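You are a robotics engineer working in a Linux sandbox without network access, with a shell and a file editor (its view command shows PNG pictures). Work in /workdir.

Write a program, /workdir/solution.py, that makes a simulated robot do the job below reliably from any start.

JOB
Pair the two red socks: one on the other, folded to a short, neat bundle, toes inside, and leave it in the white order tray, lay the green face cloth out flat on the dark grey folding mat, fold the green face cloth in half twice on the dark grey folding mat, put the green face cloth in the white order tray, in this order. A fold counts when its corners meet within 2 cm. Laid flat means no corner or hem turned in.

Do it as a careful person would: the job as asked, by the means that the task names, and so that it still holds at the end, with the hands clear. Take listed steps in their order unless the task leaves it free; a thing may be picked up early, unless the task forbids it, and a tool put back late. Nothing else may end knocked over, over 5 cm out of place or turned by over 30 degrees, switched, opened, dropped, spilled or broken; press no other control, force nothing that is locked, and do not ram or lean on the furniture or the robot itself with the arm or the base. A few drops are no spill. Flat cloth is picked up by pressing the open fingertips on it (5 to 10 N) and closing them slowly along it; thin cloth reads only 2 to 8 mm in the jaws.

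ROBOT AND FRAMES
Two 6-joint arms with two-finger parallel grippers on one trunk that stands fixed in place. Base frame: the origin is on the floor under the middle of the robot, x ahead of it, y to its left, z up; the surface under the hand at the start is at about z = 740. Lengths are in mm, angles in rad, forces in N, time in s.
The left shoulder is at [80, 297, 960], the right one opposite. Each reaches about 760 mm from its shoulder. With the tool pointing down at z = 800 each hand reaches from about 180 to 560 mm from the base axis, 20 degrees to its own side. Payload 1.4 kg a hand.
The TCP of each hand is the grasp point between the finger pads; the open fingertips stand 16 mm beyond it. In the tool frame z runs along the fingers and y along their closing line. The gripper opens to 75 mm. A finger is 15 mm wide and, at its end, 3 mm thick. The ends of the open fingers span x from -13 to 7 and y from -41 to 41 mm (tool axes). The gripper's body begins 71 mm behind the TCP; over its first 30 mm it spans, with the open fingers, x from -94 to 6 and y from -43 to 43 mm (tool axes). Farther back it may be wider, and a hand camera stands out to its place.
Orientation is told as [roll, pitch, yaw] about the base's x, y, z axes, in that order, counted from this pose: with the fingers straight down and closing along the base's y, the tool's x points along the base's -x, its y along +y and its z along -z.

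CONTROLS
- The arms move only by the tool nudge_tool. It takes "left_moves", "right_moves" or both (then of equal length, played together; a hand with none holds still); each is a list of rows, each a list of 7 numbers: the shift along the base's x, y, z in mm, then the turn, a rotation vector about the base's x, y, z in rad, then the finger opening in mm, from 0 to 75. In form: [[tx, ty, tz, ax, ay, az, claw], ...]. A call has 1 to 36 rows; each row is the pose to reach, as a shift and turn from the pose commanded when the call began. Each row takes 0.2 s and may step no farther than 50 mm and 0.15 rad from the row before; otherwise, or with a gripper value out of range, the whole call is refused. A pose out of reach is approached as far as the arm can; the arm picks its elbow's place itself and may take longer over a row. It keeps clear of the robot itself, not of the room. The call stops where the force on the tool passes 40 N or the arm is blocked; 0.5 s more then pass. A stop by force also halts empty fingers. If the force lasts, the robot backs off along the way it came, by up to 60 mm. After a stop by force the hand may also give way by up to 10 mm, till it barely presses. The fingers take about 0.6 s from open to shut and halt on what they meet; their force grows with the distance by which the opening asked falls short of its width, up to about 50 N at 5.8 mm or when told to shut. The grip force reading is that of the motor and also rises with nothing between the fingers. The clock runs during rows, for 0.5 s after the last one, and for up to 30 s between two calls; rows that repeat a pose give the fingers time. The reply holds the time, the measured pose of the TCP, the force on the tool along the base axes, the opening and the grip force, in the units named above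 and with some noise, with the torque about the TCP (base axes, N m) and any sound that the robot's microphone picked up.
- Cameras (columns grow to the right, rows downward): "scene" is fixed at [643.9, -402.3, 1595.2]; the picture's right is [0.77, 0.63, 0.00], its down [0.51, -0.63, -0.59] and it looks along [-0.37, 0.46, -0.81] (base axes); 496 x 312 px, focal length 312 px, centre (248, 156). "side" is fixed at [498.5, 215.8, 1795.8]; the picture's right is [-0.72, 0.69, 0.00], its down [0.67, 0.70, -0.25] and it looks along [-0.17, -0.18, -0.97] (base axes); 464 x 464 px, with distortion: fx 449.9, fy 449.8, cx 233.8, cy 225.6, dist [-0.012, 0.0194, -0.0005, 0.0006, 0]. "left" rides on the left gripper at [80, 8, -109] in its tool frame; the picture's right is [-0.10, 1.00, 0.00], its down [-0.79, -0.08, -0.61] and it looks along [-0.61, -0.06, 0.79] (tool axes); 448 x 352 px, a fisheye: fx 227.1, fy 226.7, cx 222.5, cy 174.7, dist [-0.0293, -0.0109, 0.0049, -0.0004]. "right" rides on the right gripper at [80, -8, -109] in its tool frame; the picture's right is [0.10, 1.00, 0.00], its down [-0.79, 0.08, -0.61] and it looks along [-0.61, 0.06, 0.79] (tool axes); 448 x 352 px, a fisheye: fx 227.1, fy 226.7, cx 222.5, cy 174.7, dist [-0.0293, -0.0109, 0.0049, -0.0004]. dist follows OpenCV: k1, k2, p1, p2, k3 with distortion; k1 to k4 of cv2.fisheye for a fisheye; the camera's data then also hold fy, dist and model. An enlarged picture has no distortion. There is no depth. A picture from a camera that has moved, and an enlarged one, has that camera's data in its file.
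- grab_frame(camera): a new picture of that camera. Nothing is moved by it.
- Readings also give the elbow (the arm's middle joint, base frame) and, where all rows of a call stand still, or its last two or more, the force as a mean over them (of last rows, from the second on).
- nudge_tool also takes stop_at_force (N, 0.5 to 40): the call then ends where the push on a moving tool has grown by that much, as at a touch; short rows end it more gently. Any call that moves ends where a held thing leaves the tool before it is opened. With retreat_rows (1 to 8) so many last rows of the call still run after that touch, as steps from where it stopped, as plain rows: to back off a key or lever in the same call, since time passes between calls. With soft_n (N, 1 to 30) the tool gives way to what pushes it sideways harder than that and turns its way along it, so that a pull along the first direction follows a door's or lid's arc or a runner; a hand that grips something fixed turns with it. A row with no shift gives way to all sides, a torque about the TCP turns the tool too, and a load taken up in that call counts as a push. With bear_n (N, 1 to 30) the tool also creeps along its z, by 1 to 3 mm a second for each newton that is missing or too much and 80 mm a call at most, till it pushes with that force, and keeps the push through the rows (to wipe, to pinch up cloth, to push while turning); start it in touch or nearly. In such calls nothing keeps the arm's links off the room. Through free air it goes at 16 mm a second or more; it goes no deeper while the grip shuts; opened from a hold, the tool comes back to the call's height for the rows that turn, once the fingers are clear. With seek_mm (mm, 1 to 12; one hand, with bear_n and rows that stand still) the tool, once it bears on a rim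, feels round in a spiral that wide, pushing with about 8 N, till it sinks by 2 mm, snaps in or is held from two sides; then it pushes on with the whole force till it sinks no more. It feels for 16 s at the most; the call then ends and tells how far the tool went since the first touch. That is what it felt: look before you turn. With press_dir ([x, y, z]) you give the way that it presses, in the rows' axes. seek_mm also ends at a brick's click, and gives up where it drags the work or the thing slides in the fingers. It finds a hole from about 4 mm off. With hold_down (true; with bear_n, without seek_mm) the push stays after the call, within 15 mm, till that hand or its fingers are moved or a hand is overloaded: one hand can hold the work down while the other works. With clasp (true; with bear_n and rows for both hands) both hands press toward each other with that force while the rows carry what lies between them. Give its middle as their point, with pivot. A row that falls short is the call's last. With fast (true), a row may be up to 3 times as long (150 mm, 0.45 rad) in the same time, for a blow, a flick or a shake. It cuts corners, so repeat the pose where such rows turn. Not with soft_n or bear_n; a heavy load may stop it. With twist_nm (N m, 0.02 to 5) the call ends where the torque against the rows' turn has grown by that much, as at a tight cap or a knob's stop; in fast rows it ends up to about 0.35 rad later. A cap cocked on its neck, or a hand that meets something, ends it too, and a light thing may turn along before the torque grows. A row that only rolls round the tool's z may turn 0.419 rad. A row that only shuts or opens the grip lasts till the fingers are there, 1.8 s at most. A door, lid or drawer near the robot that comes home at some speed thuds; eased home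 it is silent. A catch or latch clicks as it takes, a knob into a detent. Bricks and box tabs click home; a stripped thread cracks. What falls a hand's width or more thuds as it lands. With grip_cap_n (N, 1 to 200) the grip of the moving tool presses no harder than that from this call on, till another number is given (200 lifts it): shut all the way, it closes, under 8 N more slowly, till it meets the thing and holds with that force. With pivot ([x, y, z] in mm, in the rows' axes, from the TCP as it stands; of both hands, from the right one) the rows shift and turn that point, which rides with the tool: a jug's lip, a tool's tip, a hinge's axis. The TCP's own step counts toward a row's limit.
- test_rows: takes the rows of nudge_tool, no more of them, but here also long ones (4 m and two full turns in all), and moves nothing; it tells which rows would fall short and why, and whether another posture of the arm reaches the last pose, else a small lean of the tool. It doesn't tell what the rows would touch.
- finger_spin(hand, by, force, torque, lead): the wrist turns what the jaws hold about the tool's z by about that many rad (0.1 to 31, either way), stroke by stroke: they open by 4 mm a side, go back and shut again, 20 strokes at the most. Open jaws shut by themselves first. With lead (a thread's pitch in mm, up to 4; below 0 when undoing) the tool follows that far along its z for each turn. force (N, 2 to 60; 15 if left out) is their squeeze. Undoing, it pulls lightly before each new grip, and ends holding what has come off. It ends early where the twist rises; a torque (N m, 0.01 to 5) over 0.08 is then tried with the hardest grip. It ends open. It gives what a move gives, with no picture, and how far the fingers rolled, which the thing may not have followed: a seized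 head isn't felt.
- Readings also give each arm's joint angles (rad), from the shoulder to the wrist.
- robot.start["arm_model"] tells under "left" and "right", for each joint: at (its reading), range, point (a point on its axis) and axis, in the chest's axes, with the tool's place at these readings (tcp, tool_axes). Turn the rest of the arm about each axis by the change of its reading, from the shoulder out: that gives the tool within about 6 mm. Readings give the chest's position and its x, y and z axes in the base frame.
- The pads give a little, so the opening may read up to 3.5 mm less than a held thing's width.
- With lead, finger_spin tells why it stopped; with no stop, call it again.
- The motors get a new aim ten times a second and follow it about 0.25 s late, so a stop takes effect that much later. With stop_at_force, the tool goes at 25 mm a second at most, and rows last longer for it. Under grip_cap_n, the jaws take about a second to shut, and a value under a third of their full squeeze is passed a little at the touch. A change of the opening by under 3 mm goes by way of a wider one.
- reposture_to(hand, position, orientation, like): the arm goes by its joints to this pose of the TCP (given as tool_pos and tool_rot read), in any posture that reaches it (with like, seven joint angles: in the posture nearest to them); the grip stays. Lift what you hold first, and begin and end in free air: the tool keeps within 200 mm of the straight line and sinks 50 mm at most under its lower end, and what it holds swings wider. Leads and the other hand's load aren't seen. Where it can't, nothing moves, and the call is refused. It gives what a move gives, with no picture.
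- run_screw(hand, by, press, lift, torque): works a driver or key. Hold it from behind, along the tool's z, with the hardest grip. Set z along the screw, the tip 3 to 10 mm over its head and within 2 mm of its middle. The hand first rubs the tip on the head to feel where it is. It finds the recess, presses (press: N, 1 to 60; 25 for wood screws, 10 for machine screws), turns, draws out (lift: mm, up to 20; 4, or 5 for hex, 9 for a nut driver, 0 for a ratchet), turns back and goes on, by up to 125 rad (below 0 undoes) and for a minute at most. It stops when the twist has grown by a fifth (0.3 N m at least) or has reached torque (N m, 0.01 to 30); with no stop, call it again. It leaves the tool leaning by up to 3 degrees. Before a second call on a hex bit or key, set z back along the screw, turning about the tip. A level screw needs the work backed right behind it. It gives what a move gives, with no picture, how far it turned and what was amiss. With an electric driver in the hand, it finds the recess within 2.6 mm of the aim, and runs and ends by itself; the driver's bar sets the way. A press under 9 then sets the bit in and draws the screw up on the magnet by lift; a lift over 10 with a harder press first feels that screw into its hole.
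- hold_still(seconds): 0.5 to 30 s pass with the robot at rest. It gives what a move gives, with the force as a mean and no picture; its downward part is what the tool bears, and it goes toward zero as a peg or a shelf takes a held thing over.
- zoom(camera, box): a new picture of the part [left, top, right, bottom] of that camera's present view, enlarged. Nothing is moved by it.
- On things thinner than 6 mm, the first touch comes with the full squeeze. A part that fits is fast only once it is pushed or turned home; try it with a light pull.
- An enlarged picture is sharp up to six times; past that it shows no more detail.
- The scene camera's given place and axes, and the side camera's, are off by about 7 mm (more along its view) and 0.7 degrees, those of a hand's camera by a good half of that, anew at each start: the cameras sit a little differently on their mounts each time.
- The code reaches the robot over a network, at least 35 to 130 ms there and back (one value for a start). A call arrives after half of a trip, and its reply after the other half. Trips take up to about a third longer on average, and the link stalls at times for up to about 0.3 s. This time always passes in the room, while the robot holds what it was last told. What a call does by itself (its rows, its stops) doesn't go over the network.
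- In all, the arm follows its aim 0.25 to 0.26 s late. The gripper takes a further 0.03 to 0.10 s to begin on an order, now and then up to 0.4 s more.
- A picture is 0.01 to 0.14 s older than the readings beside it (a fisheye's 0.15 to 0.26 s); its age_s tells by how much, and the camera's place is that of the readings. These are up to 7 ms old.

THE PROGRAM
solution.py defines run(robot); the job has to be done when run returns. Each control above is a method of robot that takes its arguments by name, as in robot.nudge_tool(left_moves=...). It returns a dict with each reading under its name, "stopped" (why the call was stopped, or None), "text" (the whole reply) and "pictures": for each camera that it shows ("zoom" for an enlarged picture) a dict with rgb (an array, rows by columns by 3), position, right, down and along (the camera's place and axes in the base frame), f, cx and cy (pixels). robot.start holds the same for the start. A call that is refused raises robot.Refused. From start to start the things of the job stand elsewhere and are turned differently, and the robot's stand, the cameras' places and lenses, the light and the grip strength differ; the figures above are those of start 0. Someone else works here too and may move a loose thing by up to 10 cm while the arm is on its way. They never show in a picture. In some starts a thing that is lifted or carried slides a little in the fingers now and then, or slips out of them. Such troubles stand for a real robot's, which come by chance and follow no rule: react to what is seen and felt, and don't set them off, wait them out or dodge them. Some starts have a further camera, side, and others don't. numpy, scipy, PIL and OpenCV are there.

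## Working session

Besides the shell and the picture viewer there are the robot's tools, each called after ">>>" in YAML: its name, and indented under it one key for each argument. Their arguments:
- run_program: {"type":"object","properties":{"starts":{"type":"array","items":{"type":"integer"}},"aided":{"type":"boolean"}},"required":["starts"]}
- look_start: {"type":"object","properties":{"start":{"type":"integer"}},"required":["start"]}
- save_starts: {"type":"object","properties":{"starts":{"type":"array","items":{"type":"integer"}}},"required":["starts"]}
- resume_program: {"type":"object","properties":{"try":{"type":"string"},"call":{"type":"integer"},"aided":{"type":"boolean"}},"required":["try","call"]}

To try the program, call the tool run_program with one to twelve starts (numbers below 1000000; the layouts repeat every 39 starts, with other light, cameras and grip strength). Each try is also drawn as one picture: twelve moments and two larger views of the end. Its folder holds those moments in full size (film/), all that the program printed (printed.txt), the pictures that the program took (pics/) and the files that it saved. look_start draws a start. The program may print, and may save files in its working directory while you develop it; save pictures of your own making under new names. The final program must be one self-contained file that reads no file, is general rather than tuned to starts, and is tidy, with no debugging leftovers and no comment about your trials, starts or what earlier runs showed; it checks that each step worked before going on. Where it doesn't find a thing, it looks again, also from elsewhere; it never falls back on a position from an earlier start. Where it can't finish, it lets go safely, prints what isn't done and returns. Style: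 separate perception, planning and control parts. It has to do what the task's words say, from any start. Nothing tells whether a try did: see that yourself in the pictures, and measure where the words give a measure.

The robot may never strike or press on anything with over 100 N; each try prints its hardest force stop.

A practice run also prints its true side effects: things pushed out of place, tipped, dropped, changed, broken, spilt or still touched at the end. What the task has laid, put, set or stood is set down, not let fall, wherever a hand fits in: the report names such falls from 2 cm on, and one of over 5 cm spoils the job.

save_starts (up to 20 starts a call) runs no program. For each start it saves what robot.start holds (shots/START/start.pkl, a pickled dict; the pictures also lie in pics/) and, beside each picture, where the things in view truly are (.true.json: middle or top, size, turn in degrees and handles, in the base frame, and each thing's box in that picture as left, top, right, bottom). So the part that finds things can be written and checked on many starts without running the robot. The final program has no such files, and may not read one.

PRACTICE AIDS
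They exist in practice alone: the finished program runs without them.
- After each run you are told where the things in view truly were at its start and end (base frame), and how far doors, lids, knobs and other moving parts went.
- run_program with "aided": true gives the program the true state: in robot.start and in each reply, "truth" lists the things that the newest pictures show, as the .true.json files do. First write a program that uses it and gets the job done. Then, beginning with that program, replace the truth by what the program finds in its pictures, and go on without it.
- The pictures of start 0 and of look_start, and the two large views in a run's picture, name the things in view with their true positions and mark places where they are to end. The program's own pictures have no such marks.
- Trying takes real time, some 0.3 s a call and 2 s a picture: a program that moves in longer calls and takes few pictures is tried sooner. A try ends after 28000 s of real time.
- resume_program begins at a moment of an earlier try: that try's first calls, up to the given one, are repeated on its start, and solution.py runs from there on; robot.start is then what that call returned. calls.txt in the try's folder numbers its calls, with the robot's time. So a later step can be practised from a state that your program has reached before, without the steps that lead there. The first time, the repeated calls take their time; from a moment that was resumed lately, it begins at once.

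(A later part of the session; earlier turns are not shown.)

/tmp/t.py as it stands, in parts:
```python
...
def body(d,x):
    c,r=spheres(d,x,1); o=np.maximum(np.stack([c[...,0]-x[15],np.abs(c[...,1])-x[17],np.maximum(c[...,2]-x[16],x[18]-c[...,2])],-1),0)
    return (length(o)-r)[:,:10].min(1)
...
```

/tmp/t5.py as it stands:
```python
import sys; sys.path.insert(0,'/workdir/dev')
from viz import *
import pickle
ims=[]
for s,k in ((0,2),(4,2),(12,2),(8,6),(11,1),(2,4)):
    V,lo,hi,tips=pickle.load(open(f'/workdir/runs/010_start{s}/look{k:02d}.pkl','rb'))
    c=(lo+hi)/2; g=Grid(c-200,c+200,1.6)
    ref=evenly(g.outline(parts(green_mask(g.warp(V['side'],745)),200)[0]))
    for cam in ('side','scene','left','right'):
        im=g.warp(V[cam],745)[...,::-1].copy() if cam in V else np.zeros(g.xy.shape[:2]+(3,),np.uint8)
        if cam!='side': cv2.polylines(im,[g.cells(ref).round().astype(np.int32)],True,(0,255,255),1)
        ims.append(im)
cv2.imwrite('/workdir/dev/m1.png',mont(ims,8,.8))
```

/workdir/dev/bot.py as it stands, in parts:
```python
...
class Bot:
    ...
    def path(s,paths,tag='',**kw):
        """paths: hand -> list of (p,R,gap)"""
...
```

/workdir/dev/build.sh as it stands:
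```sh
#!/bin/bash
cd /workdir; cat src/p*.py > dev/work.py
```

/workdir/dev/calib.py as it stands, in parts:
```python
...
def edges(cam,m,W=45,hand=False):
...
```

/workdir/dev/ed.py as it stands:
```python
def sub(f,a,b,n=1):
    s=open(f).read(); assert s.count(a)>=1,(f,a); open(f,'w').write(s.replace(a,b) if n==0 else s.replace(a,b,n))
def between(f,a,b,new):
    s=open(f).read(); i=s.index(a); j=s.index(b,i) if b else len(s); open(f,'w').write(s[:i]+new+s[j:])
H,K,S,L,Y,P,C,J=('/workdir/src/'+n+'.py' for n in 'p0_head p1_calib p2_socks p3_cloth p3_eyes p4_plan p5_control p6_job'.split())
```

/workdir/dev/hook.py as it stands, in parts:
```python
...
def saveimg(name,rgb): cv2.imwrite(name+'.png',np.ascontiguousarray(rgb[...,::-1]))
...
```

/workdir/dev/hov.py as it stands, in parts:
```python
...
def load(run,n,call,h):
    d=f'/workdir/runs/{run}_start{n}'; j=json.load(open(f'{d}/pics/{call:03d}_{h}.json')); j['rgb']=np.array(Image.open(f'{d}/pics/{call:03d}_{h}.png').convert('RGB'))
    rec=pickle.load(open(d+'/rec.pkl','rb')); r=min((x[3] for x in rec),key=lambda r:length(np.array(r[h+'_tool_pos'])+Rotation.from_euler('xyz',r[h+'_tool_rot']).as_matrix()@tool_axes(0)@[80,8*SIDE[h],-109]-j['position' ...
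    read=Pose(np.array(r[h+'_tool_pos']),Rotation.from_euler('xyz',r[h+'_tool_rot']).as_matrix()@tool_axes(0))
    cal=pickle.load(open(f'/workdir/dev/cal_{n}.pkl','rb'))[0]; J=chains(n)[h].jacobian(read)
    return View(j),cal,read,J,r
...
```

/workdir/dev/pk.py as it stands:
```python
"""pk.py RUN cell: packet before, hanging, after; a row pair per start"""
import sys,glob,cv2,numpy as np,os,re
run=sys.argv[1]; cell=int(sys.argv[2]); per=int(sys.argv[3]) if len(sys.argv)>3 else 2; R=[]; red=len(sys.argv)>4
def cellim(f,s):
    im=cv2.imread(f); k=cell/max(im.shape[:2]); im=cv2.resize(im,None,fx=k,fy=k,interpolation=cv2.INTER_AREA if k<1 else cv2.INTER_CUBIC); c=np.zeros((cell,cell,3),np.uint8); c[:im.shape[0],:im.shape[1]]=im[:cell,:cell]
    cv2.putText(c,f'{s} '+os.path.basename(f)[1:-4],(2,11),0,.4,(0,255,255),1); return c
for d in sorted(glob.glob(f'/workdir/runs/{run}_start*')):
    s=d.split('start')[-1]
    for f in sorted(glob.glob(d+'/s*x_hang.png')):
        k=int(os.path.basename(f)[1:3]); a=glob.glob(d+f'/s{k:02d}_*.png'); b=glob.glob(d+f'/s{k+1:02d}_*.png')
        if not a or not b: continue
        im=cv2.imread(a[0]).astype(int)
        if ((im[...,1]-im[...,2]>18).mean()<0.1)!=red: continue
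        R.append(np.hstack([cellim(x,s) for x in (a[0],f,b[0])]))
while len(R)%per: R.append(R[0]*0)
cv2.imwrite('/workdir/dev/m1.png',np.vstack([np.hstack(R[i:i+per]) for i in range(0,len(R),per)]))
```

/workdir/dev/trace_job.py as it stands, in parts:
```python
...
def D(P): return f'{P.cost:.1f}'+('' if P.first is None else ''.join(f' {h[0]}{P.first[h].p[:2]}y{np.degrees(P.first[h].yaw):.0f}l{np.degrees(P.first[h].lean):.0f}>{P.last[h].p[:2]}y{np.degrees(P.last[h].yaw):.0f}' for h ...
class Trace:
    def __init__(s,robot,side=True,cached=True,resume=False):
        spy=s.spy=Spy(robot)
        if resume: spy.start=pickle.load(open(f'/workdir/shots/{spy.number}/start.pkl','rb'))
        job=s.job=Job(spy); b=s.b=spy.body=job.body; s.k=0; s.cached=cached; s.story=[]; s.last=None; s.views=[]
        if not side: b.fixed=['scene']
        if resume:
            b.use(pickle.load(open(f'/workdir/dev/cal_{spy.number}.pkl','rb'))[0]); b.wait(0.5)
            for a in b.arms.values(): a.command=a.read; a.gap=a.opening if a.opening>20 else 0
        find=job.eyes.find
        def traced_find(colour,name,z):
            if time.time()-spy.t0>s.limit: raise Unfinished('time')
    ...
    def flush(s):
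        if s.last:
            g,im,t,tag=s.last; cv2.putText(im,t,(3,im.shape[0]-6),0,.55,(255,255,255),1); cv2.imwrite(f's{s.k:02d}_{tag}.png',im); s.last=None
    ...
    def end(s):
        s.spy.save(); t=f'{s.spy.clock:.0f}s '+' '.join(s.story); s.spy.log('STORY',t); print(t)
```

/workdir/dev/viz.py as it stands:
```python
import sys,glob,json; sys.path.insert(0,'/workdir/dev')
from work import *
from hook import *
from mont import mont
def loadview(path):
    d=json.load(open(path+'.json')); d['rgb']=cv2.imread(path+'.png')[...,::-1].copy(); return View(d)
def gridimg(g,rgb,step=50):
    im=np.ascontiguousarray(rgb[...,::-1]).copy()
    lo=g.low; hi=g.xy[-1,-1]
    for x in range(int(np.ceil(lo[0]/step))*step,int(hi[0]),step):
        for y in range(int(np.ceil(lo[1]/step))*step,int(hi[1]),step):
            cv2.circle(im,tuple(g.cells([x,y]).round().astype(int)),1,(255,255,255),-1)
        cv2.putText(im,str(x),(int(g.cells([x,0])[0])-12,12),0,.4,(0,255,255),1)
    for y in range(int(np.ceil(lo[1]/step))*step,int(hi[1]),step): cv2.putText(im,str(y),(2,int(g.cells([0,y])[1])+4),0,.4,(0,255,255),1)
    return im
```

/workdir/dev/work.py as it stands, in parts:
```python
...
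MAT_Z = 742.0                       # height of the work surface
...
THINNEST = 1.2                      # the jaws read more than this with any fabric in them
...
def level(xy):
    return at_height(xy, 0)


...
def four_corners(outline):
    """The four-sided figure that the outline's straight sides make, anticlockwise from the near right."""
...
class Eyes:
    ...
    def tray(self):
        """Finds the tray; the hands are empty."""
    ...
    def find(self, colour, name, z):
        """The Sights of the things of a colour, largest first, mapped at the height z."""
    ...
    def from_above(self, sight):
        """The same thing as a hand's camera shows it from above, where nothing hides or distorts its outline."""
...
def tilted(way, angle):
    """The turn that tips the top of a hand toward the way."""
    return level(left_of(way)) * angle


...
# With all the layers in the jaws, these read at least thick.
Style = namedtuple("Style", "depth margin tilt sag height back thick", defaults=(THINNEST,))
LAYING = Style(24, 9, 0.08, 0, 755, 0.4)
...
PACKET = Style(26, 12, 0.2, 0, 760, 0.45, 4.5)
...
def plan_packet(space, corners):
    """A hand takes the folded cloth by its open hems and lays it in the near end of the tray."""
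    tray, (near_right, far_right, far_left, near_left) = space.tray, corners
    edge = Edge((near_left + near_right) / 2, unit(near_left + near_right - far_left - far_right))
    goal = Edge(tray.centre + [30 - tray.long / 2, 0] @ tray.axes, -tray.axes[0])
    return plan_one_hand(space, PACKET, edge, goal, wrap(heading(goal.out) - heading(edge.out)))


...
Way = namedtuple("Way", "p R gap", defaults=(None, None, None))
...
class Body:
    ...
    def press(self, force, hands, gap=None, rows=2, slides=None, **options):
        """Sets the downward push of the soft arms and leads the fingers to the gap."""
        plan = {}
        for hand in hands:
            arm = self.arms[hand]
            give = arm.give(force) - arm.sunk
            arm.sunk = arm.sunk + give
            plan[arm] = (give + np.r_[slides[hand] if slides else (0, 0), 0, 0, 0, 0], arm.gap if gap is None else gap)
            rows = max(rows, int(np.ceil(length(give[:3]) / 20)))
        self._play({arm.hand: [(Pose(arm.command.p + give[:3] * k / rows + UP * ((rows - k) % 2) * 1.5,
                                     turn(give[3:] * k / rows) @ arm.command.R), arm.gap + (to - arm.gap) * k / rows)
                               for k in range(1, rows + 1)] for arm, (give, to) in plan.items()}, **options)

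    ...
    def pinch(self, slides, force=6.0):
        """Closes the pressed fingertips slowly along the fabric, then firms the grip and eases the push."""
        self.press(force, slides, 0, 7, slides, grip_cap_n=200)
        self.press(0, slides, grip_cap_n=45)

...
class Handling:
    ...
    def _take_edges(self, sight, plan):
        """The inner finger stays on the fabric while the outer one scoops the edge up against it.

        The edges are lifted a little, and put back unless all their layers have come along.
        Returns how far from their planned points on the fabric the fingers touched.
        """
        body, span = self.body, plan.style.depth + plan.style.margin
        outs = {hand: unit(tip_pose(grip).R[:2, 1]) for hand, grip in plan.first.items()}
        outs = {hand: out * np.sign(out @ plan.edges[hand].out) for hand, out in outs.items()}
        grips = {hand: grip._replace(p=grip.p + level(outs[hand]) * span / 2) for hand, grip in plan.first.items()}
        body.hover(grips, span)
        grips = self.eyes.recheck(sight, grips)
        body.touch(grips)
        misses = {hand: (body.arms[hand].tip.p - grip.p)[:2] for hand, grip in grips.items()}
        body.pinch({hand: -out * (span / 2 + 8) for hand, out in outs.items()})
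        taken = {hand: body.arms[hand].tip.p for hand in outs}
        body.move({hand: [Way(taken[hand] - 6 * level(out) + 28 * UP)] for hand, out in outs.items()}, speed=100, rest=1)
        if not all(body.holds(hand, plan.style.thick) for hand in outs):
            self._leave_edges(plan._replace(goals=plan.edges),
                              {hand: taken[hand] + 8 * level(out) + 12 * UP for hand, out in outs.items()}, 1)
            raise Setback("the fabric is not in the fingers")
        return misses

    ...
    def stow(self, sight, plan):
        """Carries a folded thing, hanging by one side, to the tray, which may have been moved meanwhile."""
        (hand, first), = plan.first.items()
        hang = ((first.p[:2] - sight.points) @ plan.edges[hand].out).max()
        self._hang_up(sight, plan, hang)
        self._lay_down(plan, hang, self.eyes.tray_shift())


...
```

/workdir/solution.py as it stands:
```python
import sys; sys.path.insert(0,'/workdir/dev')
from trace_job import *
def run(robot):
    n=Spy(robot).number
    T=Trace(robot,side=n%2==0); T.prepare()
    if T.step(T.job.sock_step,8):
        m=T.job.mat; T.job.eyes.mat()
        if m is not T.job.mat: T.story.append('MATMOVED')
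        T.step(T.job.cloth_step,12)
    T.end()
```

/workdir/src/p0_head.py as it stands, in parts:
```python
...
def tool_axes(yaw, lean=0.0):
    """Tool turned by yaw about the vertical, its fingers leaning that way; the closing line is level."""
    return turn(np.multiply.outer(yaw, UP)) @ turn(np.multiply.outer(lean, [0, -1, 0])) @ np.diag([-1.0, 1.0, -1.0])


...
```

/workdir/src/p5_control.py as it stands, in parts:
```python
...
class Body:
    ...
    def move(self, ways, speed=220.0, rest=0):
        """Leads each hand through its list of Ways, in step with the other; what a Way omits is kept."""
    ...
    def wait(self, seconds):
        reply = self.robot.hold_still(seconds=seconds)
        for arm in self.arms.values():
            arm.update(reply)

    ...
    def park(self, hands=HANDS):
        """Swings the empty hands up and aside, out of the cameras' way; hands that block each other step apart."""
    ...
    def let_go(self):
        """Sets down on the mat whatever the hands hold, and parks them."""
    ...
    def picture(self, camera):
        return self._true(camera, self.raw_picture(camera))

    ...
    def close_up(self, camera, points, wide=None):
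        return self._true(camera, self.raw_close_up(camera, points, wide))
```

```bash
cd /workdir; python dev/pk.py 024 260 2 red && cp dev/m1.png dev/m2.png && python dev/pk.py 024 260 2; cat dev/dry.py; cat dev/t5.py
```

```text
"""dry run of the manoeuvres on a perfect robot: reports infeasible plans and bad rows"""
import sys; sys.path.insert(0,'/workdir/dev')
from t5 import *
import types
class Fake:
    class Refused(Exception): pass
    def __init__(s,n):
        s.start=pickle.load(open(f'/workdir/shots/{n}/start.pkl','rb')); s.r=dict(s.start); s.bad=[]; s.tag=''; s.rows=0
    def nudge_tool(s,**kw):
        b=s.body; poses={h:[b.arms[h].command] for h in HANDS}
        for h in HANDS:
            c=b.arms[h].command
            for m in kw.get(h+'_moves',[]): poses[h].append(Pose(c.p+m[:3],turn(m[3:6])@c.R))
            if h+'_moves' in kw:
                P=poses[h][-1]; s.r[h+'_tool_pos']=P.p; s.r[h+'_tool_rot']=Rotation.from_matrix(P.R@tool_axes(0).T).as_euler('xyz'); s.r[h+'_finger_gap']=max(kw[h+'_moves'][-1][6],6)
        n=max(map(len,poses.values())); s.rows+=n-1; B={}
        for h in HANDS:
            L=poses[h]+poses[h][-1:]*(n-len(poses[h])); T=Pose(np.array([p.p for p in L]),np.array([p.R for p in L])); ch=b.arms[h].chain
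            _,sl,roll=ch.solve(T); B[h]=ch.balls(T)
            if h+'_moves' not in kw: continue
            k=sl.argmin()
            if sl[k]<(0.03 if 'grip_cap_n' not in kw else 0.0): s.bad.append(f'{s.tag}:{h[0]} slack{sl[k]:.2f}@{T.p[k]}')
            if np.abs(roll).max()>ch.most_roll-.01 or np.abs(np.diff(roll)).max()>.5: s.bad.append(f'{s.tag}:{h[0]} roll')
            if b.space._off_robot(B[h]).min()<-8: s.bad.append(f'{s.tag}:{h[0]} robot{b.space._off_robot(B[h]).min():.0f}')
            if 'grip_cap_n' not in kw and b.space._off_bench(B[h]).min()<2: s.bad.append(f'{s.tag}:{h[0]} bench{b.space._off_bench(B[h]).min():.0f}')
            tip=T.p+T.R@TIP; m=b.space.tray.margin(tip)
            if ((m>-8)&(m<14)&(tip[:,2]<788)).any(): s.bad.append(f'{s.tag}:{h[0]} rim')
        d=(length(B['left'][:,:,None]-B['right'][:,None])-Kinematics.RADII[:,None]-Kinematics.RADII).min()
        if d<-6: s.bad.append(f'{s.tag}:arms{d:.0f}')
        s.r['stopped']=None; return s.r
def rectsight(r,z=745):
    g=Grid(r.centre-230,r.centre+230,1.); return Sight(g,np.zeros(g.xy.shape[:2]+(3,),np.uint8),r.margin(g.xy)>0,z,green_mask)
def go(n,rng,reps=2):
    sp,mat,tray,S,socks=setup(n); F=Fake(n); job=Job(F); b=F.body=job.body; b.space.tray=tray; sp=b.space; Hd=job.handling
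    job.eyes.recheck=lambda s,g:g; job.eyes.tray_shift=lambda:LEVEL; b.park(); F.bad=[]; costs={}
    def do(tag,f,sight,plan,*a):
        F.tag=tag; costs.setdefault(tag,[]).append(round(float(plan.cost),1))
        if np.isfinite(plan.cost): f(sight,plan,*a)
    def look(sight):
        F.tag='look'; h,pose=sp.lookout(sight.outline); b.move({h:[Way(at_height(pose.p,max(pose.p[2],920)),pose.R),Way(*pose)]}); b.park([h])
    pl=cloth_place(mat,tray)
    for _ in range(reps):
        r=Rect(*(pl.centre+rng.normal(0,7,2)),rng.normal(0,.03),278,278); x=rectsight(r); q=r.corners; look(x)
        do('f1',Hd.fold,x,plan_first_fold(sp,q)); do('relay',Hd.lay_out,x,plan_lift(sp,x,pl,rng))
        r=Rect(*(r.centre-70*r.axes[0]),r.yaw,139,284); x=rectsight(r); look(x); P=plan_second_fold(sp,r.corners); do('f2',Hd.fold,x,P)
        do('shake',Hd.spread,x,plan_shake_out(sp,x,pl,rng))
        if P.first:
            r=Rect(*(r.centre+70*next(iter(P.goals.values())).out),r.yaw,142,146); x=rectsight(r); look(x); do('pk',Hd.stow,x,plan_packet(sp,r.corners))
        x=rectsight(Rect(*(tray.centre-70*tray.axes[0]),tray.yaw+.2,142,146)); look(x); do('out',Hd.spread,x,plan_shake_out(sp,x,pl,rng))
        x=rectsight(Rect(*(mat.centre+[rng.normal(0,30),-280]),rng.uniform(0,3),220,170)); do('drag',Hd.drag,x,plan_drag(sp,x,pl,rng))
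        x=rectsight(Rect(*(pl.centre+[0,-50]),rng.uniform(0,3),250,230)); do('lay',Hd.lay_out,x,plan_lift(sp,x,pl,rng))
    print(n,mat.centre,' '.join(f'{k}{max(v)}' for k,v in costs.items() if max(v)>2.5),'|',' '.join(dict.fromkeys(F.bad))[:420],flush=True)
if __name__=='__main__':
    for n in map(int,sys.argv[1].split(',')): go(n,np.random.default_rng(n))
import sys; sys.path.insert(0,'/workdir/dev')
from work import *
import work as W
import pickle,time,json,glob
np.set_printoptions(precision=0,suppress=True,linewidth=200)
def setup(n):
    st=pickle.load(open(f'/workdir/shots/{n}/start.pkl','rb'))
    T=json.load(open(glob.glob(f'/workdir/shots/{n}/**/*side.true.json',recursive=True)[0])); T=T if isinstance(T,list) else T['things']
    t=[t for t in T if t['name']=='white order tray' and 'top' in t][0]; tray=Rect(*t['top'][:2],wrap(np.radians(t['yaw']-90),np.pi),340,210)
    t=[t for t in T if 'mat' in t['name']][0]; c=t.get('top') or t.get('middle'); mat=Rect(*c[:2],0,390,330)
    sp=Space({h:Kinematics(st['arm_model'][h],np.array(st['chest position'])) for h in HANDS}); sp.tray=tray
    for cam in('side','scene'):
        g=Grid(mat.centre-260,mat.centre+260,1.); top=g.warp(View(st['pictures'][cam]),749); S=[Sight(g,top,m,749,red_mask) for m in parts(opened(red_mask(top),3),3000)]
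        socks=[read_sock(s) for s in S]
        if len(S)==2 and all(map(is_flat_sock,S,socks)): break
    o=np.argsort([s.heel[0] for s in socks])
    return sp,mat,tray,[S[k] for k in o],[socks[k] for k in o]
if __name__=='__main__':
  for n in map(int,sys.argv[1].split(',')):
    sp,mat,tray,S,socks=setup(n)
    print(n,mat.centre,[(s.toe,s.cuff,round(tray.margin(s.cuff))) for s in socks])
    e=sock_ends(socks[0])[0]; ch=sp.chains['right']
    for yaw in (heading(e.out)+np.pi/2,wrap(heading(e.out)-np.pi/2)):
      for tilt in (0.1,-0.1,-0.3):
        out=''
        for lean in (-0.5,-0.35,-0.2,0,0.2):
            tool=tool_at(tip_pose(Grip(at_height(e.p-5*e.out,742),wrap(yaw),lean,tilted(e.out,tilt))))
            _,sl,roll=ch.solve(tool); b=ch.balls(tool)
            out+=f' | s{sl:.2f} r{ch.most_roll-abs(roll):.2f} o{sp._off_robot(b):.0f}'
        print('  ',round(np.degrees(wrap(yaw))),tilt,out)
```

View /workdir/dev/m2.png

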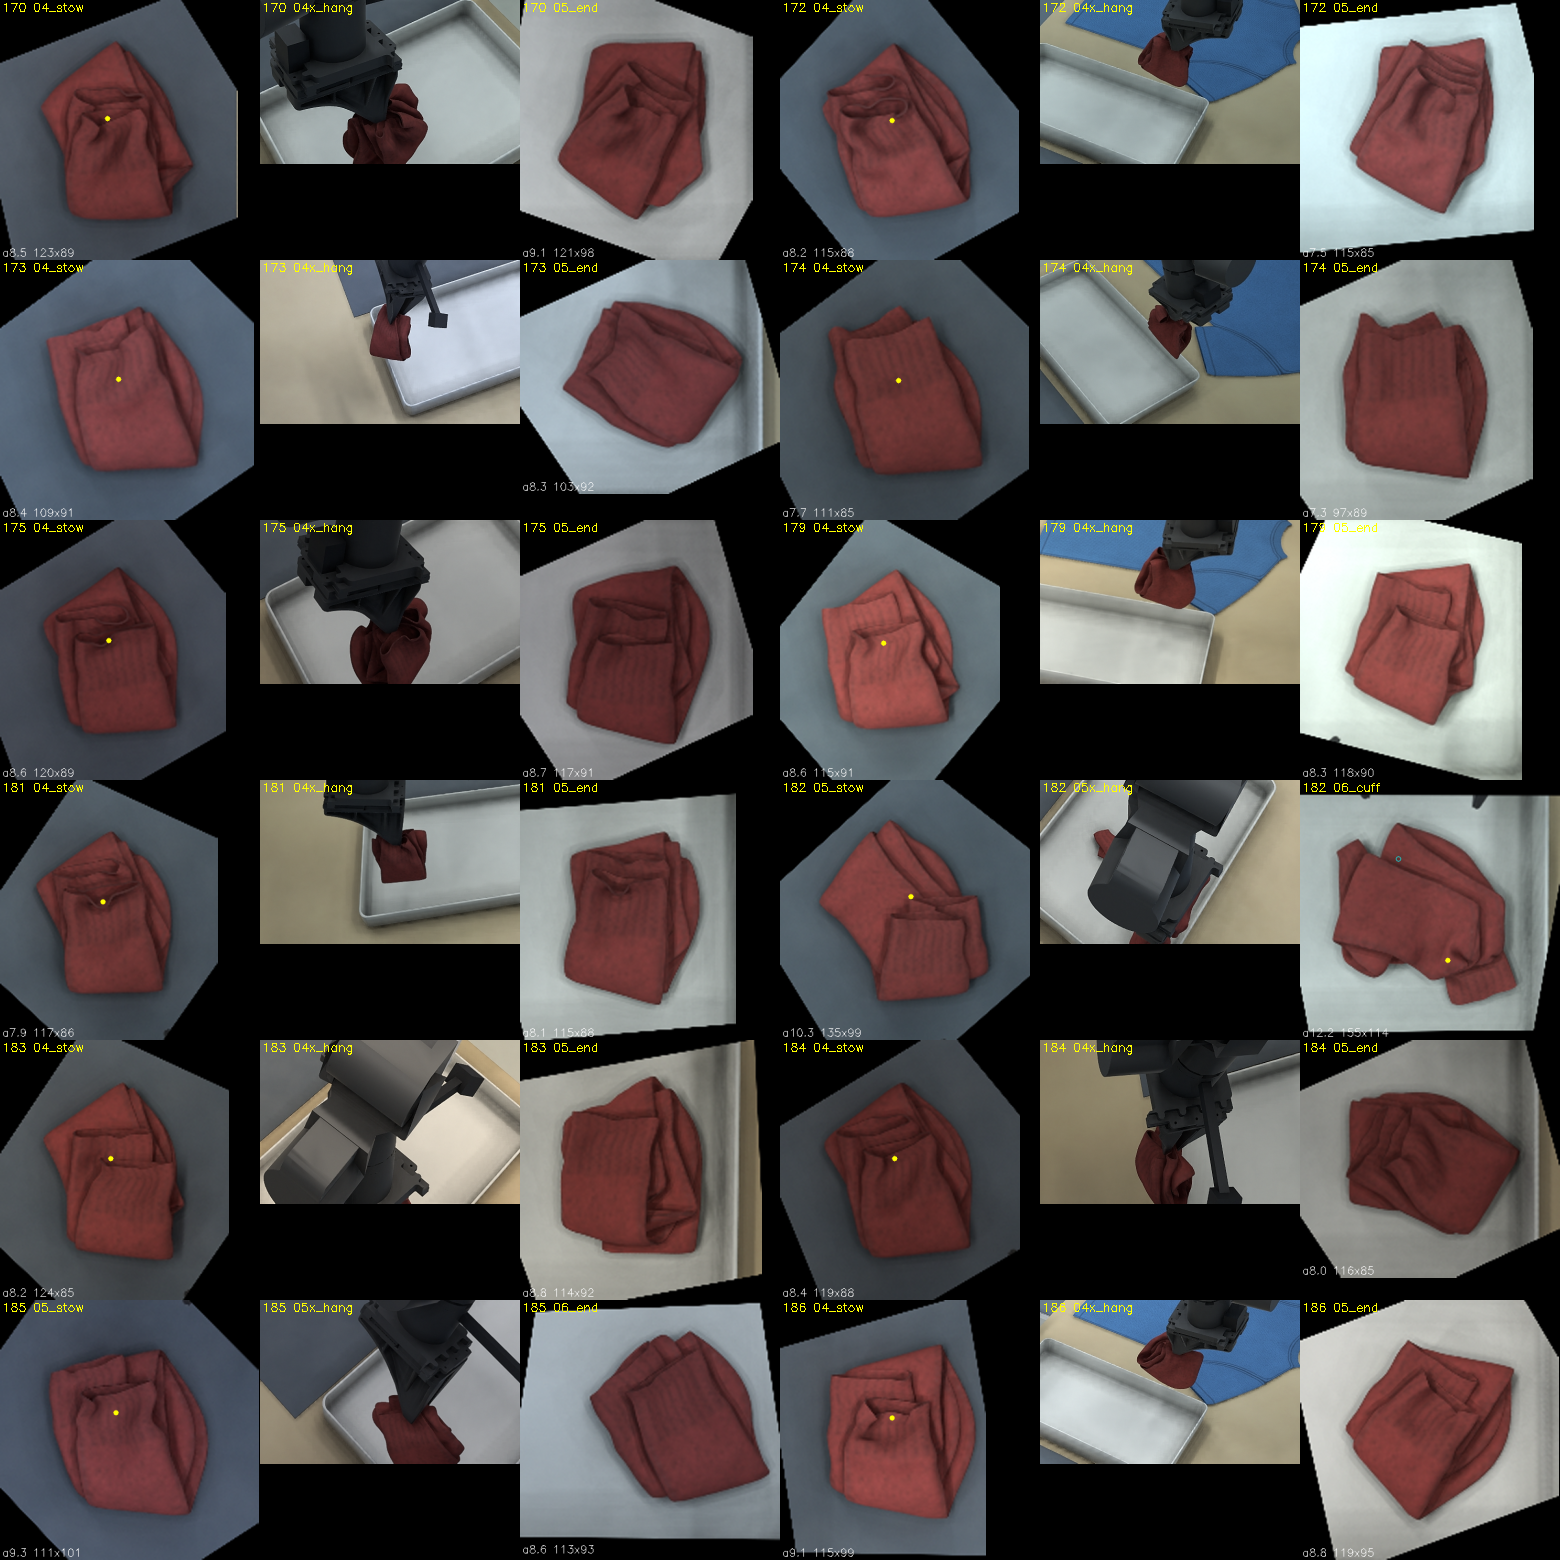

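View /workdir/dev/m1.png

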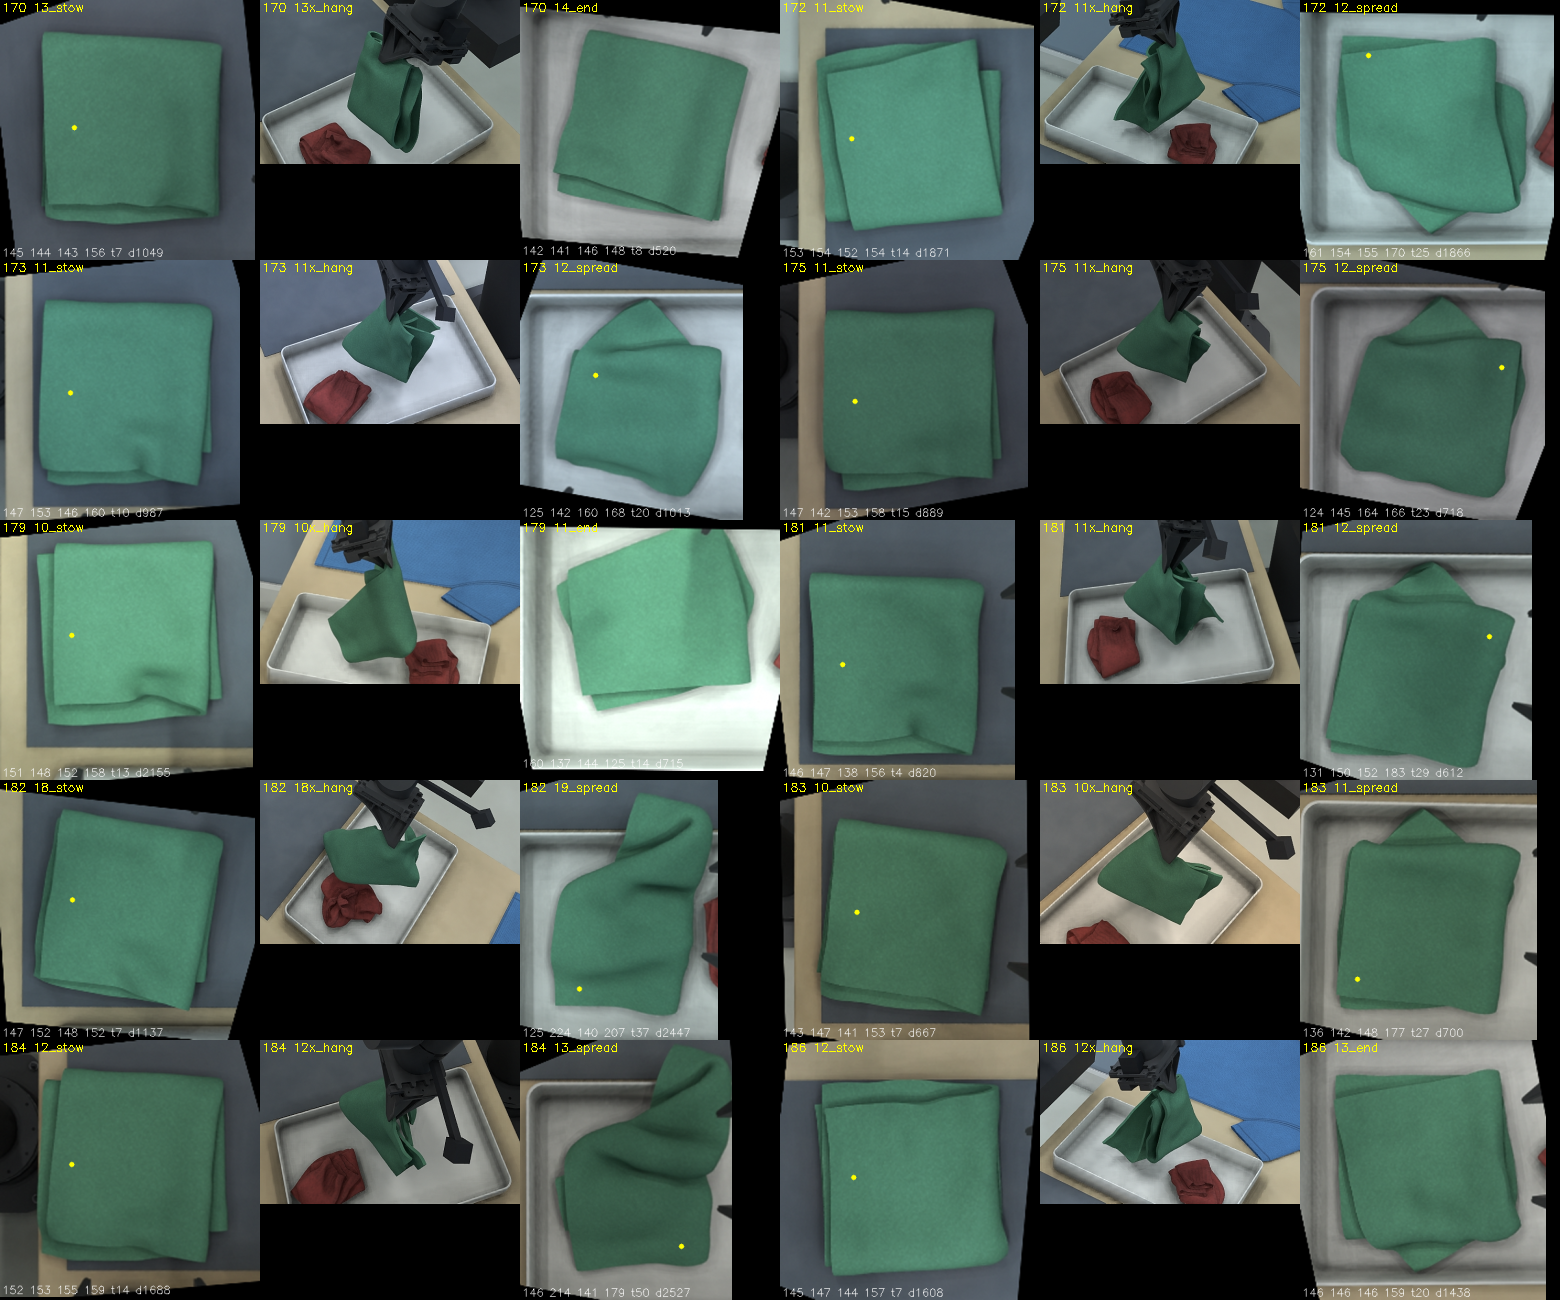

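```bash
cd /workdir; for s in 173 181 184; do grep -n "== DO\|== ABOVE" runs/024_start$s/log.txt | tail -12 | cut -c1-150; echo; done; grep -n "DO stow" runs/024_start173/log.txt; awk '/DO f2/{f=1} f{print} /DO spread/{if(f)exit}' runs/024_start173/log.txt | cut -c1-170 | head -70
```

```text
181:== DO f2 0.3 l[ 381.1 -106.5]y-5l28>[387.7 137.9]y-5 edges l[ 380.5 -128.5]>[388.2 159.9]
199:== ABOVE 147 153 146 160 t10 d987 at [383.4  93.8] off [4.9 3.1]
200:== DO stow 0.4 l[336.6  94.5]y-90l4>[384.  317.7]y-90 edges l[310.6  94.6]>[358.  318.1]
220:== ABOVE 125 142 160 168 t20 d1013 at [438.6 306.4] off [7.7 4.6]
221:== DO spread -0.1 l[393.8 280.7]y-20l8>[327.3  29.9]y-90 edges l[386.5 257.8]>[303.3  29.9]
240:== DO lay_out 0.5 l[591.4  61.8]y-20l28>[328.6 152.9]y65 r[369.6  -5.9]y55l20>[328.  -93.1]y105 edges l[600.4  84.1]>[304.6 152.9] r[348.8   6. ]>
250:== DO lay_out 0.6 l[591.3  61.8]y-20l28>[328.6 152.9]y65 r[369.6  -5.9]y55l20>[328.  -93.1]y105 edges l[600.2  84.1]>[304.6 152.9] r[348.8   6.1]>
276:== DO lay_out -2.1 l[505.3  27.7]y-95l32>[328.6 152.9]y-80 r[ 393.5 -185.8]y65l8>[328.  -93.1]y90 edges l[526.4  16.3]>[304.6 152.9] r[ 415.2 -196
301:== ABOVE 278 279 281 280 t5 d65 at [435.5  33. ] off [2.6 0.6]
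302:== DO lay_out -2.2 l[545.6 162. ]y-85l24>[328.6 152.9]y-90 r[551.9 -85.3]y80l32>[328.  -93.1]y85 edges l[569.5 163.9]>[304.6 152.9] r[575.9 -85.8]
328:== ABOVE 279 281 278 280 t5 d90 at [441.5  25.9] off [1.7 0.5]
329:== DO lay_out -2.4 l[560.7 143.6]y-75l28>[328.6 152.9]y-80 r[ 548.8 -104.3]y75l28>[328.  -93.1]y85 edges l[584.7 143.1]>[304.6 152.9] r[ 572.7 -10

160:== DO f1 0.7 l[526.  250.7]y-90l8>[295.9 251.1]y-90 r[528.    4.7]y80l36>[295.6   3.9]y80 edges l[550.  250.8]>[271.9 251.1] r[552.    4.7]>[271.6
179:== ABOVE 141 295 139 284 t2 d37 at [343.4 126.6] off [-6.  14.2]
180:== DO f2 0.2 l[345.    4.3]y0l4>[340.8 249.6]y0 edges l[345.4 -17.6]>[340.4 271.6]
198:== ABOVE 146 147 138 156 t4 d820 at [340.7 206.3] off [-9.4 18.5]
199:== DO stow 0.5 l[296.5 206.9]y-85l4>[340. 412.]y-85 edges l[270.5 206.7]>[314. 412.]
220:== ABOVE 131 150 152 183 t29 d612 at [387.3 404.4] off [0.8 8.4]
221:== DO spread 0.0 l[454.3 372.5]y20l0>[295.  129.5]y-85 edges l[462.  349.8]>[271.  129.4]
238:== DO lay_out 0.1 l[355.8 224.7]y-40l20>[295.4 252.5]y-75 r[390.5  55.4]y55l20>[296.5   6.5]y70 edges l[370.3 243.9]>[271.4 252.4] r[408.7  39.7]>
248:== DO spread -0.2 l[367.  226.1]y-120l-4>[295.  129.5]y-85 edges l[347.9 240.6]>[271.  129.4]
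265:== DO lay_out 0.3 l[302.5 126.5]y80l-12>[295.4 252.5]y60 r[465.1  46.9]y140l4>[296.5   6.5]y85 edges l[278.9 131.1]>[271.4 252.4] r[452.   26.8]>[
275:== DO spread -0.1 l[489.8 117.8]y60l8>[295.  129.5]y-85 edges l[510.2 105.1]>[271.  129.4]
294:== DO spread -0.2 l[508.7  85.2]y-25l12>[295.  129.5]y-85 edges l[499.1  63.2]>[271.  129.4]

164:== ABOVE 278 277 280 280 t4 d20 at [445.5  25.7] off [ 2.6 -1.6]
165:== DO f1 1.3 l[561.5 149.9]y-70l28>[329.2 147.7]y-75 r[561.3 -95.3]y75l36>[ 331.2 -100.3]y75 edges l[585.5 150.3]>[305.2 147.3] r[585.3 -94.9]>[ 3
185:== ABOVE 141 296 149 280 t6 d14 at [368.5  26.7] off [ 3.7 -4.4]
186:== DO f2 0.3 l[370.5 -96.1]y0l24>[365.3 147.8]y0 edges l[ 371.  -118.1]>[364.9 169.8]
204:== ABOVE 152 153 155 159 t14 d1688 at [362.9 106.3] off [ 2.6 -2. ]
205:== DO stow 0.4 l[312.9 105.4]y-90l4>[388. 314.]y-90 edges l[286.9 104.8]>[362. 314.]
225:== ABOVE 146 214 141 179 t50 d2527 at [446.3 285.3] off [ 16.4 -14.1]
226:== DO spread -0.2 l[476.  356.6]y90l8>[332.9  30.1]y-90 edges l[500.  356.2]>[308.9  30.1]
246:== DO spread -0.3 l[368.9  50.4]y-25l4>[332.9  30.1]y-90 edges l[358.  29.]>[308.9  30.1]
265:== DO spread -0.3 l[393.7  84.5]y-95l4>[332.9  30.1]y-90 edges l[369.8  86.1]>[308.9  30.1]
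284:== DO lay_out 0.0 l[585.3  95.1]y20l20>[333.7 153.1]y75 r[373.9 -28.3]y95l12>[334.  -92.9]y115 edges l[576.6 117.4]>[309.7 153.1] r[350.2 -31.7]>[
294:== DO lay_out 0.0 l[585.4  95.1]y20l20>[333.7 153.1]y75 r[373.9 -28.2]y90l16>[334.  -92.9]y115 edges l[576.6 117.4]>[309.7 153.1] r[350.1 -31.1]>[

66:== DO stow 0.2 l[440.2   7.1]y-30l8>[581.2 316. ]y-90 edges l[420.3 -27.6]>[541.2 316. ]
200:== DO stow 0.4 l[336.6  94.5]y-90l4>[384.  317.7]y-90 edges l[310.6  94.6]>[358.  318.1]
== DO f2 0.3 l[ 381.1 -106.5]y-5l28>[387.7 137.9]y-5 edges l[ 380.5 -128.5]>[388.2 159.9]
#207 [331|931] nudge  L19 [ 378.2 -122.9  813.1] Fz=-0.5 g=34.2/0
drift [5.2 3. ] 0.023
#209 [332|933] nudge  L3 [ 382.5 -124.4  777.2] Fz=1.7 g=34.2/0
#210 [333|934] nudge  L2 [ 386.6 -121.4  749.7] Fz=2.6 g=34.2/0
close_in l [-2.2 -3.9 29.9] > [ 1.9 -0.9  2.4]
#211 [334|936] nudge  L2 [ 386.7 -121.8  744.4] Fz=8.9 g=34.2/0
#212 [336|941] nudge {'grip_cap_n': 200} L7 [ 390.9 -110.7  748.1] Fz=10.4 g=4.1/57
#213 [337|944] nudge {'grip_cap_n': 45} L2 [ 394.4 -108.9  750.3] Fz=4.3 g=4.0/58
#214 [339|947] nudge  L4 [ 396.6 -104.2  778.1] Fz=-0.8 g=3.8/58
#215 [342|956] nudge  L15 [395.5 140.9 775.5] Fz=3.4 g=3.8/58
#216 [343|959] nudge  L1 [389.2 141.5 762.9] Fz=2.8 g=3.8/58
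close_in l [ 5.8  1.8 13.5] > [-0.5  2.4  0.9]
#217 [345|963] nudge  L5 [379.5 162.  805.5] Fz=-2.0 g=30.1/0
#218 [348|966] nudge  L12 [261.1 497.5 936.6] Fz=-2.6 g=39.3/0
== LOOK 11 call 221 151 155 137 166 t14 d2092 m3 y2 at [378.5  90.7] tray [498. 316.]
#223 [354|973] nudge  L17 [380.6 141.3 915.7] Fz=3.1 g=39.3/0
#226 [358|976] nudge  L16 [260.6 497.5 934.9] Fz=-3.0 g=39.3/0
== ABOVE 147 153 146 160 t10 d987 at [383.4  93.8] off [4.9 3.1]
== DO stow 0.4 l[336.6  94.5]y-90l4>[384.  317.7]y-90 edges l[310.6  94.6]>[358.  318.1]
#227 [363|979] nudge  L17 [316.2  93.2 821.5] Fz=1.5 g=38.3/0
drift [4.4 0. ] 0.007
#229 [364|980] nudge  L3 [320.2  93.  773.2] Fz=2.8 g=38.3/0
#230 [365|982] nudge  L2 [323.9  92.2 748.8] Fz=3.3 g=38.3/0
close_in l [-1.9 -1.5 27. ] > [ 1.8 -2.3  2.6]
#231 [366|984] nudge  L2 [324.1  92.1 745.5] Fz=9.7 g=38.3/0
#232 [368|990] nudge {'grip_cap_n': 200} L7 [350.4  94.  748.2] Fz=13.1 g=9.0/23
#233 [369|993] nudge {'grip_cap_n': 45} L2 [356.   91.7 752.2] Fz=9.0 g=6.2/51
#234 [371|998] nudge  L4 [358.   95.3 767.9] Fz=-3.7 g=6.0/49
#235 [375|1010] nudge  L18 [500.8 317.  930.8] Fz=0.3 g=5.9/48
tray_shift [0. 0. 0.]
#238 [380|1033] nudge  L13 [383.9 319.5 766.1] Fz=-1.8 g=5.9/48
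#239 [381|1035] nudge  L1 [384.8 317.7 765.6] Fz=3.7 g=5.9/48
close_in l [-0.1  1.8  6.1] > [ 0.8 -0.   5.6]
#240 [383|1038] nudge  L5 [373.6 318.1 819.3] Fz=-0.4 g=30.3/0
#241 [387|1041] nudge  L16 [258.7 497.3 941.6] Fz=-2.6 g=40.3/0
== LOOK 12 call 244 109 153 157 166 t20 d1693 m-202 y22 at [430.9 301.7] tray [498. 316.]
#246 [394|1048] nudge  L19 [422.3 337.6 925.5] Fz=1.4 g=40.3/0
#249 [398|1052] nudge  L18 [263.7 497.8 939. ] Fz=1.4 g=40.3/0
== ABOVE 125 142 160 168 t20 d1013 at [438.6 306.4] off [7.7 4.6]
== DO spread -0.1 l[393.8 280.7]y-20l8>[327.3  29.9]y-90 edges l[386.5 257.8]>[303.3  29.9]
```

```bash
cd /workdir; python - <<'E'
import sys; sys.path.insert(0,'dev')
from ed import *
sub(C,'''            plan[arm] = (give + np.r_[slides[hand] if slides else (0, 0), 0, 0, 0, 0], arm.gap if gap is None else gap)''','''            plan[arm] = (give + (slides[hand] if slides else 0), arm.gap if gap is None else gap)''')
sub(P,'''Style = namedtuple("Style", "depth margin tilt sag height back thick", defaults=(THINNEST,))''','''Style = namedtuple("Style", "depth margin tilt sag height back thick roll lead", defaults=(THINNEST, 0.0, 8.0))''')
sub(J,'''        body.pinch({hand: -out * (span / 2 + 8) for hand, out in outs.items()})''','''        body.pinch({hand: np.r_[-level(out) * (span / 2 + plan.style.lead - 16 * plan.style.roll), tilted(out, plan.style.roll)]
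                    for hand, out in outs.items()})''')
E
bash dev/build.sh; cat dev/caltest.py | head -40; python - <<'E'
import sys,pickle; sys.path.insert(0,'/workdir/dev')
import work
c=pickle.load(open('/workdir/dev/newcal_173.pkl','rb')); print(type(c), c if not isinstance(c,tuple) else [type(x) for x in c])
E
```

```text
"""refits the calibration from a run's pictures, compares with the old one on all registered pictures"""
import sys; sys.path.insert(0,'/workdir/dev')
from hov import *
import work024, time, io
np.set_printoptions(precision=1,suppress=True,linewidth=200)
class Old(pickle.Unpickler):
    def find_class(s,m,n): return super().find_class('work024' if m=='work' else m,n)
def pic(f):
    j=json.load(open(f[:-3]+'json')); j['rgb']=np.array(Image.open(f).convert('RGB')); return View(j)
def refit(run,n):
    d=f'/workdir/runs/{run}_start{n}/pics/'; F=sorted(glob.glob(d+'*.png')); ch=chains(n); fixed=['side','scene'] if n%2==0 else ['scene']
    mat=find_mat(pic([f for f in F[4:] if fixed[0] in f][0])); shots=[Shot(c,pic(f)) for c,f in zip(fixed,[f for f in F if 'zoom' in f])]
    for f in [f for f in F[4:] if 'left' in f or 'right' in f][:8]:
        k,h=f.split('/')[-1][:-4].split('_'); raw,_,read,J,r=load(run,n,int(k),h); g=r[h+'_finger_gap']; shots.append(Shot(h,raw,read,J,find_fingertips(raw,read,g),g))
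    cal=Calibration(['side','scene','left','right'],ch,mat); cal.fit(shots); return cal
if __name__=='__main__':
  for n in map(int,sys.argv[1].split(',')):
    t=time.time(); cal=refit('024',n); t=time.time()-t; old=Old(open(f'/workdir/dev/cal_{n}.pkl','rb')).load()[0]
    mat,out=pickle.load(open(f'/workdir/dev/reg_024_{n}.pkl','rb')); txt=''
    for c in(old,cal):
        txt+=f' | mat{np.array(c.mat)[[0,1,3,4]]-np.array(mat)[[0,1,3,4]]}'
        for h in HANDS:
            m=[abs(x.mean()) for o in out if o['h']==h and o['q'][3]>.9 and o['k']>19 for x in edge_misses(c.true_view(h,o['view'],o['read'],o['J']),o['edges'],c.mat)]
            txt+=f' {h[0]}{np.degrees(c.error[h][3]):.1f} {np.median(m):.1f}/{np.percentile(m,90):.1f}' if m else ''
    print(n,f'{t:.0f}s',txt,flush=True); pickle.dump((cal,None),open(f'/workdir/dev/newcal_{n}.pkl','wb'))
<class 'tuple'> [<class 'work.Calibration'>, <class 'NoneType'>]
```

```bash
cd /workdir; mkdir -p dev/oldcal; mv dev/cal_*.pkl dev/oldcal/; for n in 170 172 173 175 179 182 185 186; do cp dev/newcal_$n.pkl dev/cal_$n.pkl; done
sed -i "s#/workdir/shots/{spy.number}/start.pkl#/workdir/shots/{spy.number if os.path.exists(f\"/workdir/shots/{spy.number}\") else spy.number%39}/start.pkl#" dev/trace_job.py; grep -n "start.pkl" dev/trace_job.py; python --version
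cat > dev/sol_stow.py <<'E'
import sys; sys.path.insert(0,'/workdir/dev')
from trace_job import *
def variant():
    L=open('/workdir/dev/variants').read().strip().split('\n'); open('/workdir/dev/variants','w').write('\n'.join(L[1:]+L[:1])); return L[0]
def run(robot):
    v=variant(); print(v); W.PACKET=W.PACKET._replace(**eval(f'dict({v})'))
    T=Trace(robot,resume=True); job,b=T.job,T.b; job.eyes.tray(); job.folds=2
    sight=job.eyes.find(green_mask,'cloth',MAT_Z+7)[0]; sight=job.eyes.from_above(sight); q=four_corners(sight.outline)
    plan=plan_packet(job.space,q); print(D(plan)); e=plan.edges['left'].p; k=[0]
    def snap(name):
        b.wait(0.5); k[0]+=1; w=b.picture('right')
        saveimg(f'x{k[0]}_{name}',b.close_up('right',np.array([[e[0]+x,e[1],z] for x in(-25,60) for z in(735,790)]),w).rgb); print(name,b.arms['left'].opening,end='; ')
    b.move({'right':[Way([e[0]+10,e[1]-170,850],tool_axes(1.45,0.45),75),Way([e[0]+10,e[1]-130,765])]})
    pinch=b.pinch
    def p2(*a,**kw): snap('pressed'); pinch(*a,**kw); snap('pinched')
    b.pinch=p2; te=job.handling._take_edges
    def t2(*a):
        try: return te(*a)
        finally: snap('lifted'); b.park(['right'])
    job.handling._take_edges=t2
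    try: job.handling.stow(sight,plan)
    except Setback as s: print('SETBACK',s); b.let_go()
    job.eyes.from_above(job.eyes.find(green_mask,'cloth',MAT_Z+7)[0]); T.flush(); T.end()
E
cp dev/sol_stow.py solution.py; cat > dev/variants <<'E'
thick=1
tilt=.2,roll=.35,thick=1
tilt=.42,thick=1
E
```

```text
10:        if resume: spy.start=pickle.load(open(f'/workdir/shots/{spy.number if os.path.exists(f"/workdir/shots/{spy.number}") else spy.number%39}/start.pkl','rb'))
Python 3.13.15
```

>>> save_starts:
  starts: [173,175,172,170,179,186]

```text
start 173: the simulator could not run this start; take another
start 175: the simulator could not run this start; take another
start 172: the simulator could not run this start; take another
start 170: the simulator could not run this start; take another
start 179: the simulator could not run this start; take another
start 186: the simulator could not run this start; take another
```

>>> save_starts:
  starts: [173]

```text
shots/173: start.pkl, pics/000_scene.true.json, pics/000_right.true.json, pics/000_left.true.json, pics/000_side.true.json
```

```bash
cd /workdir; ls shots | tr '\n' ' '; df -h /workdir | tail -1; du -sh runs; free -g | head -2
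```

```text
0 1 10 11 12 13 14 15 16 17 173 18 19 2 20 21 22 23 24 25 26 27 28 29 3 30 31 32 33 34 35 36 37 38 4 5 6 7 8 9 /dev/vda        252G  3.2G   78G   4% /
1.6G	runs
               total        used        free      shared  buff/cache   available
Mem:               3           0           3           0           0           3
```

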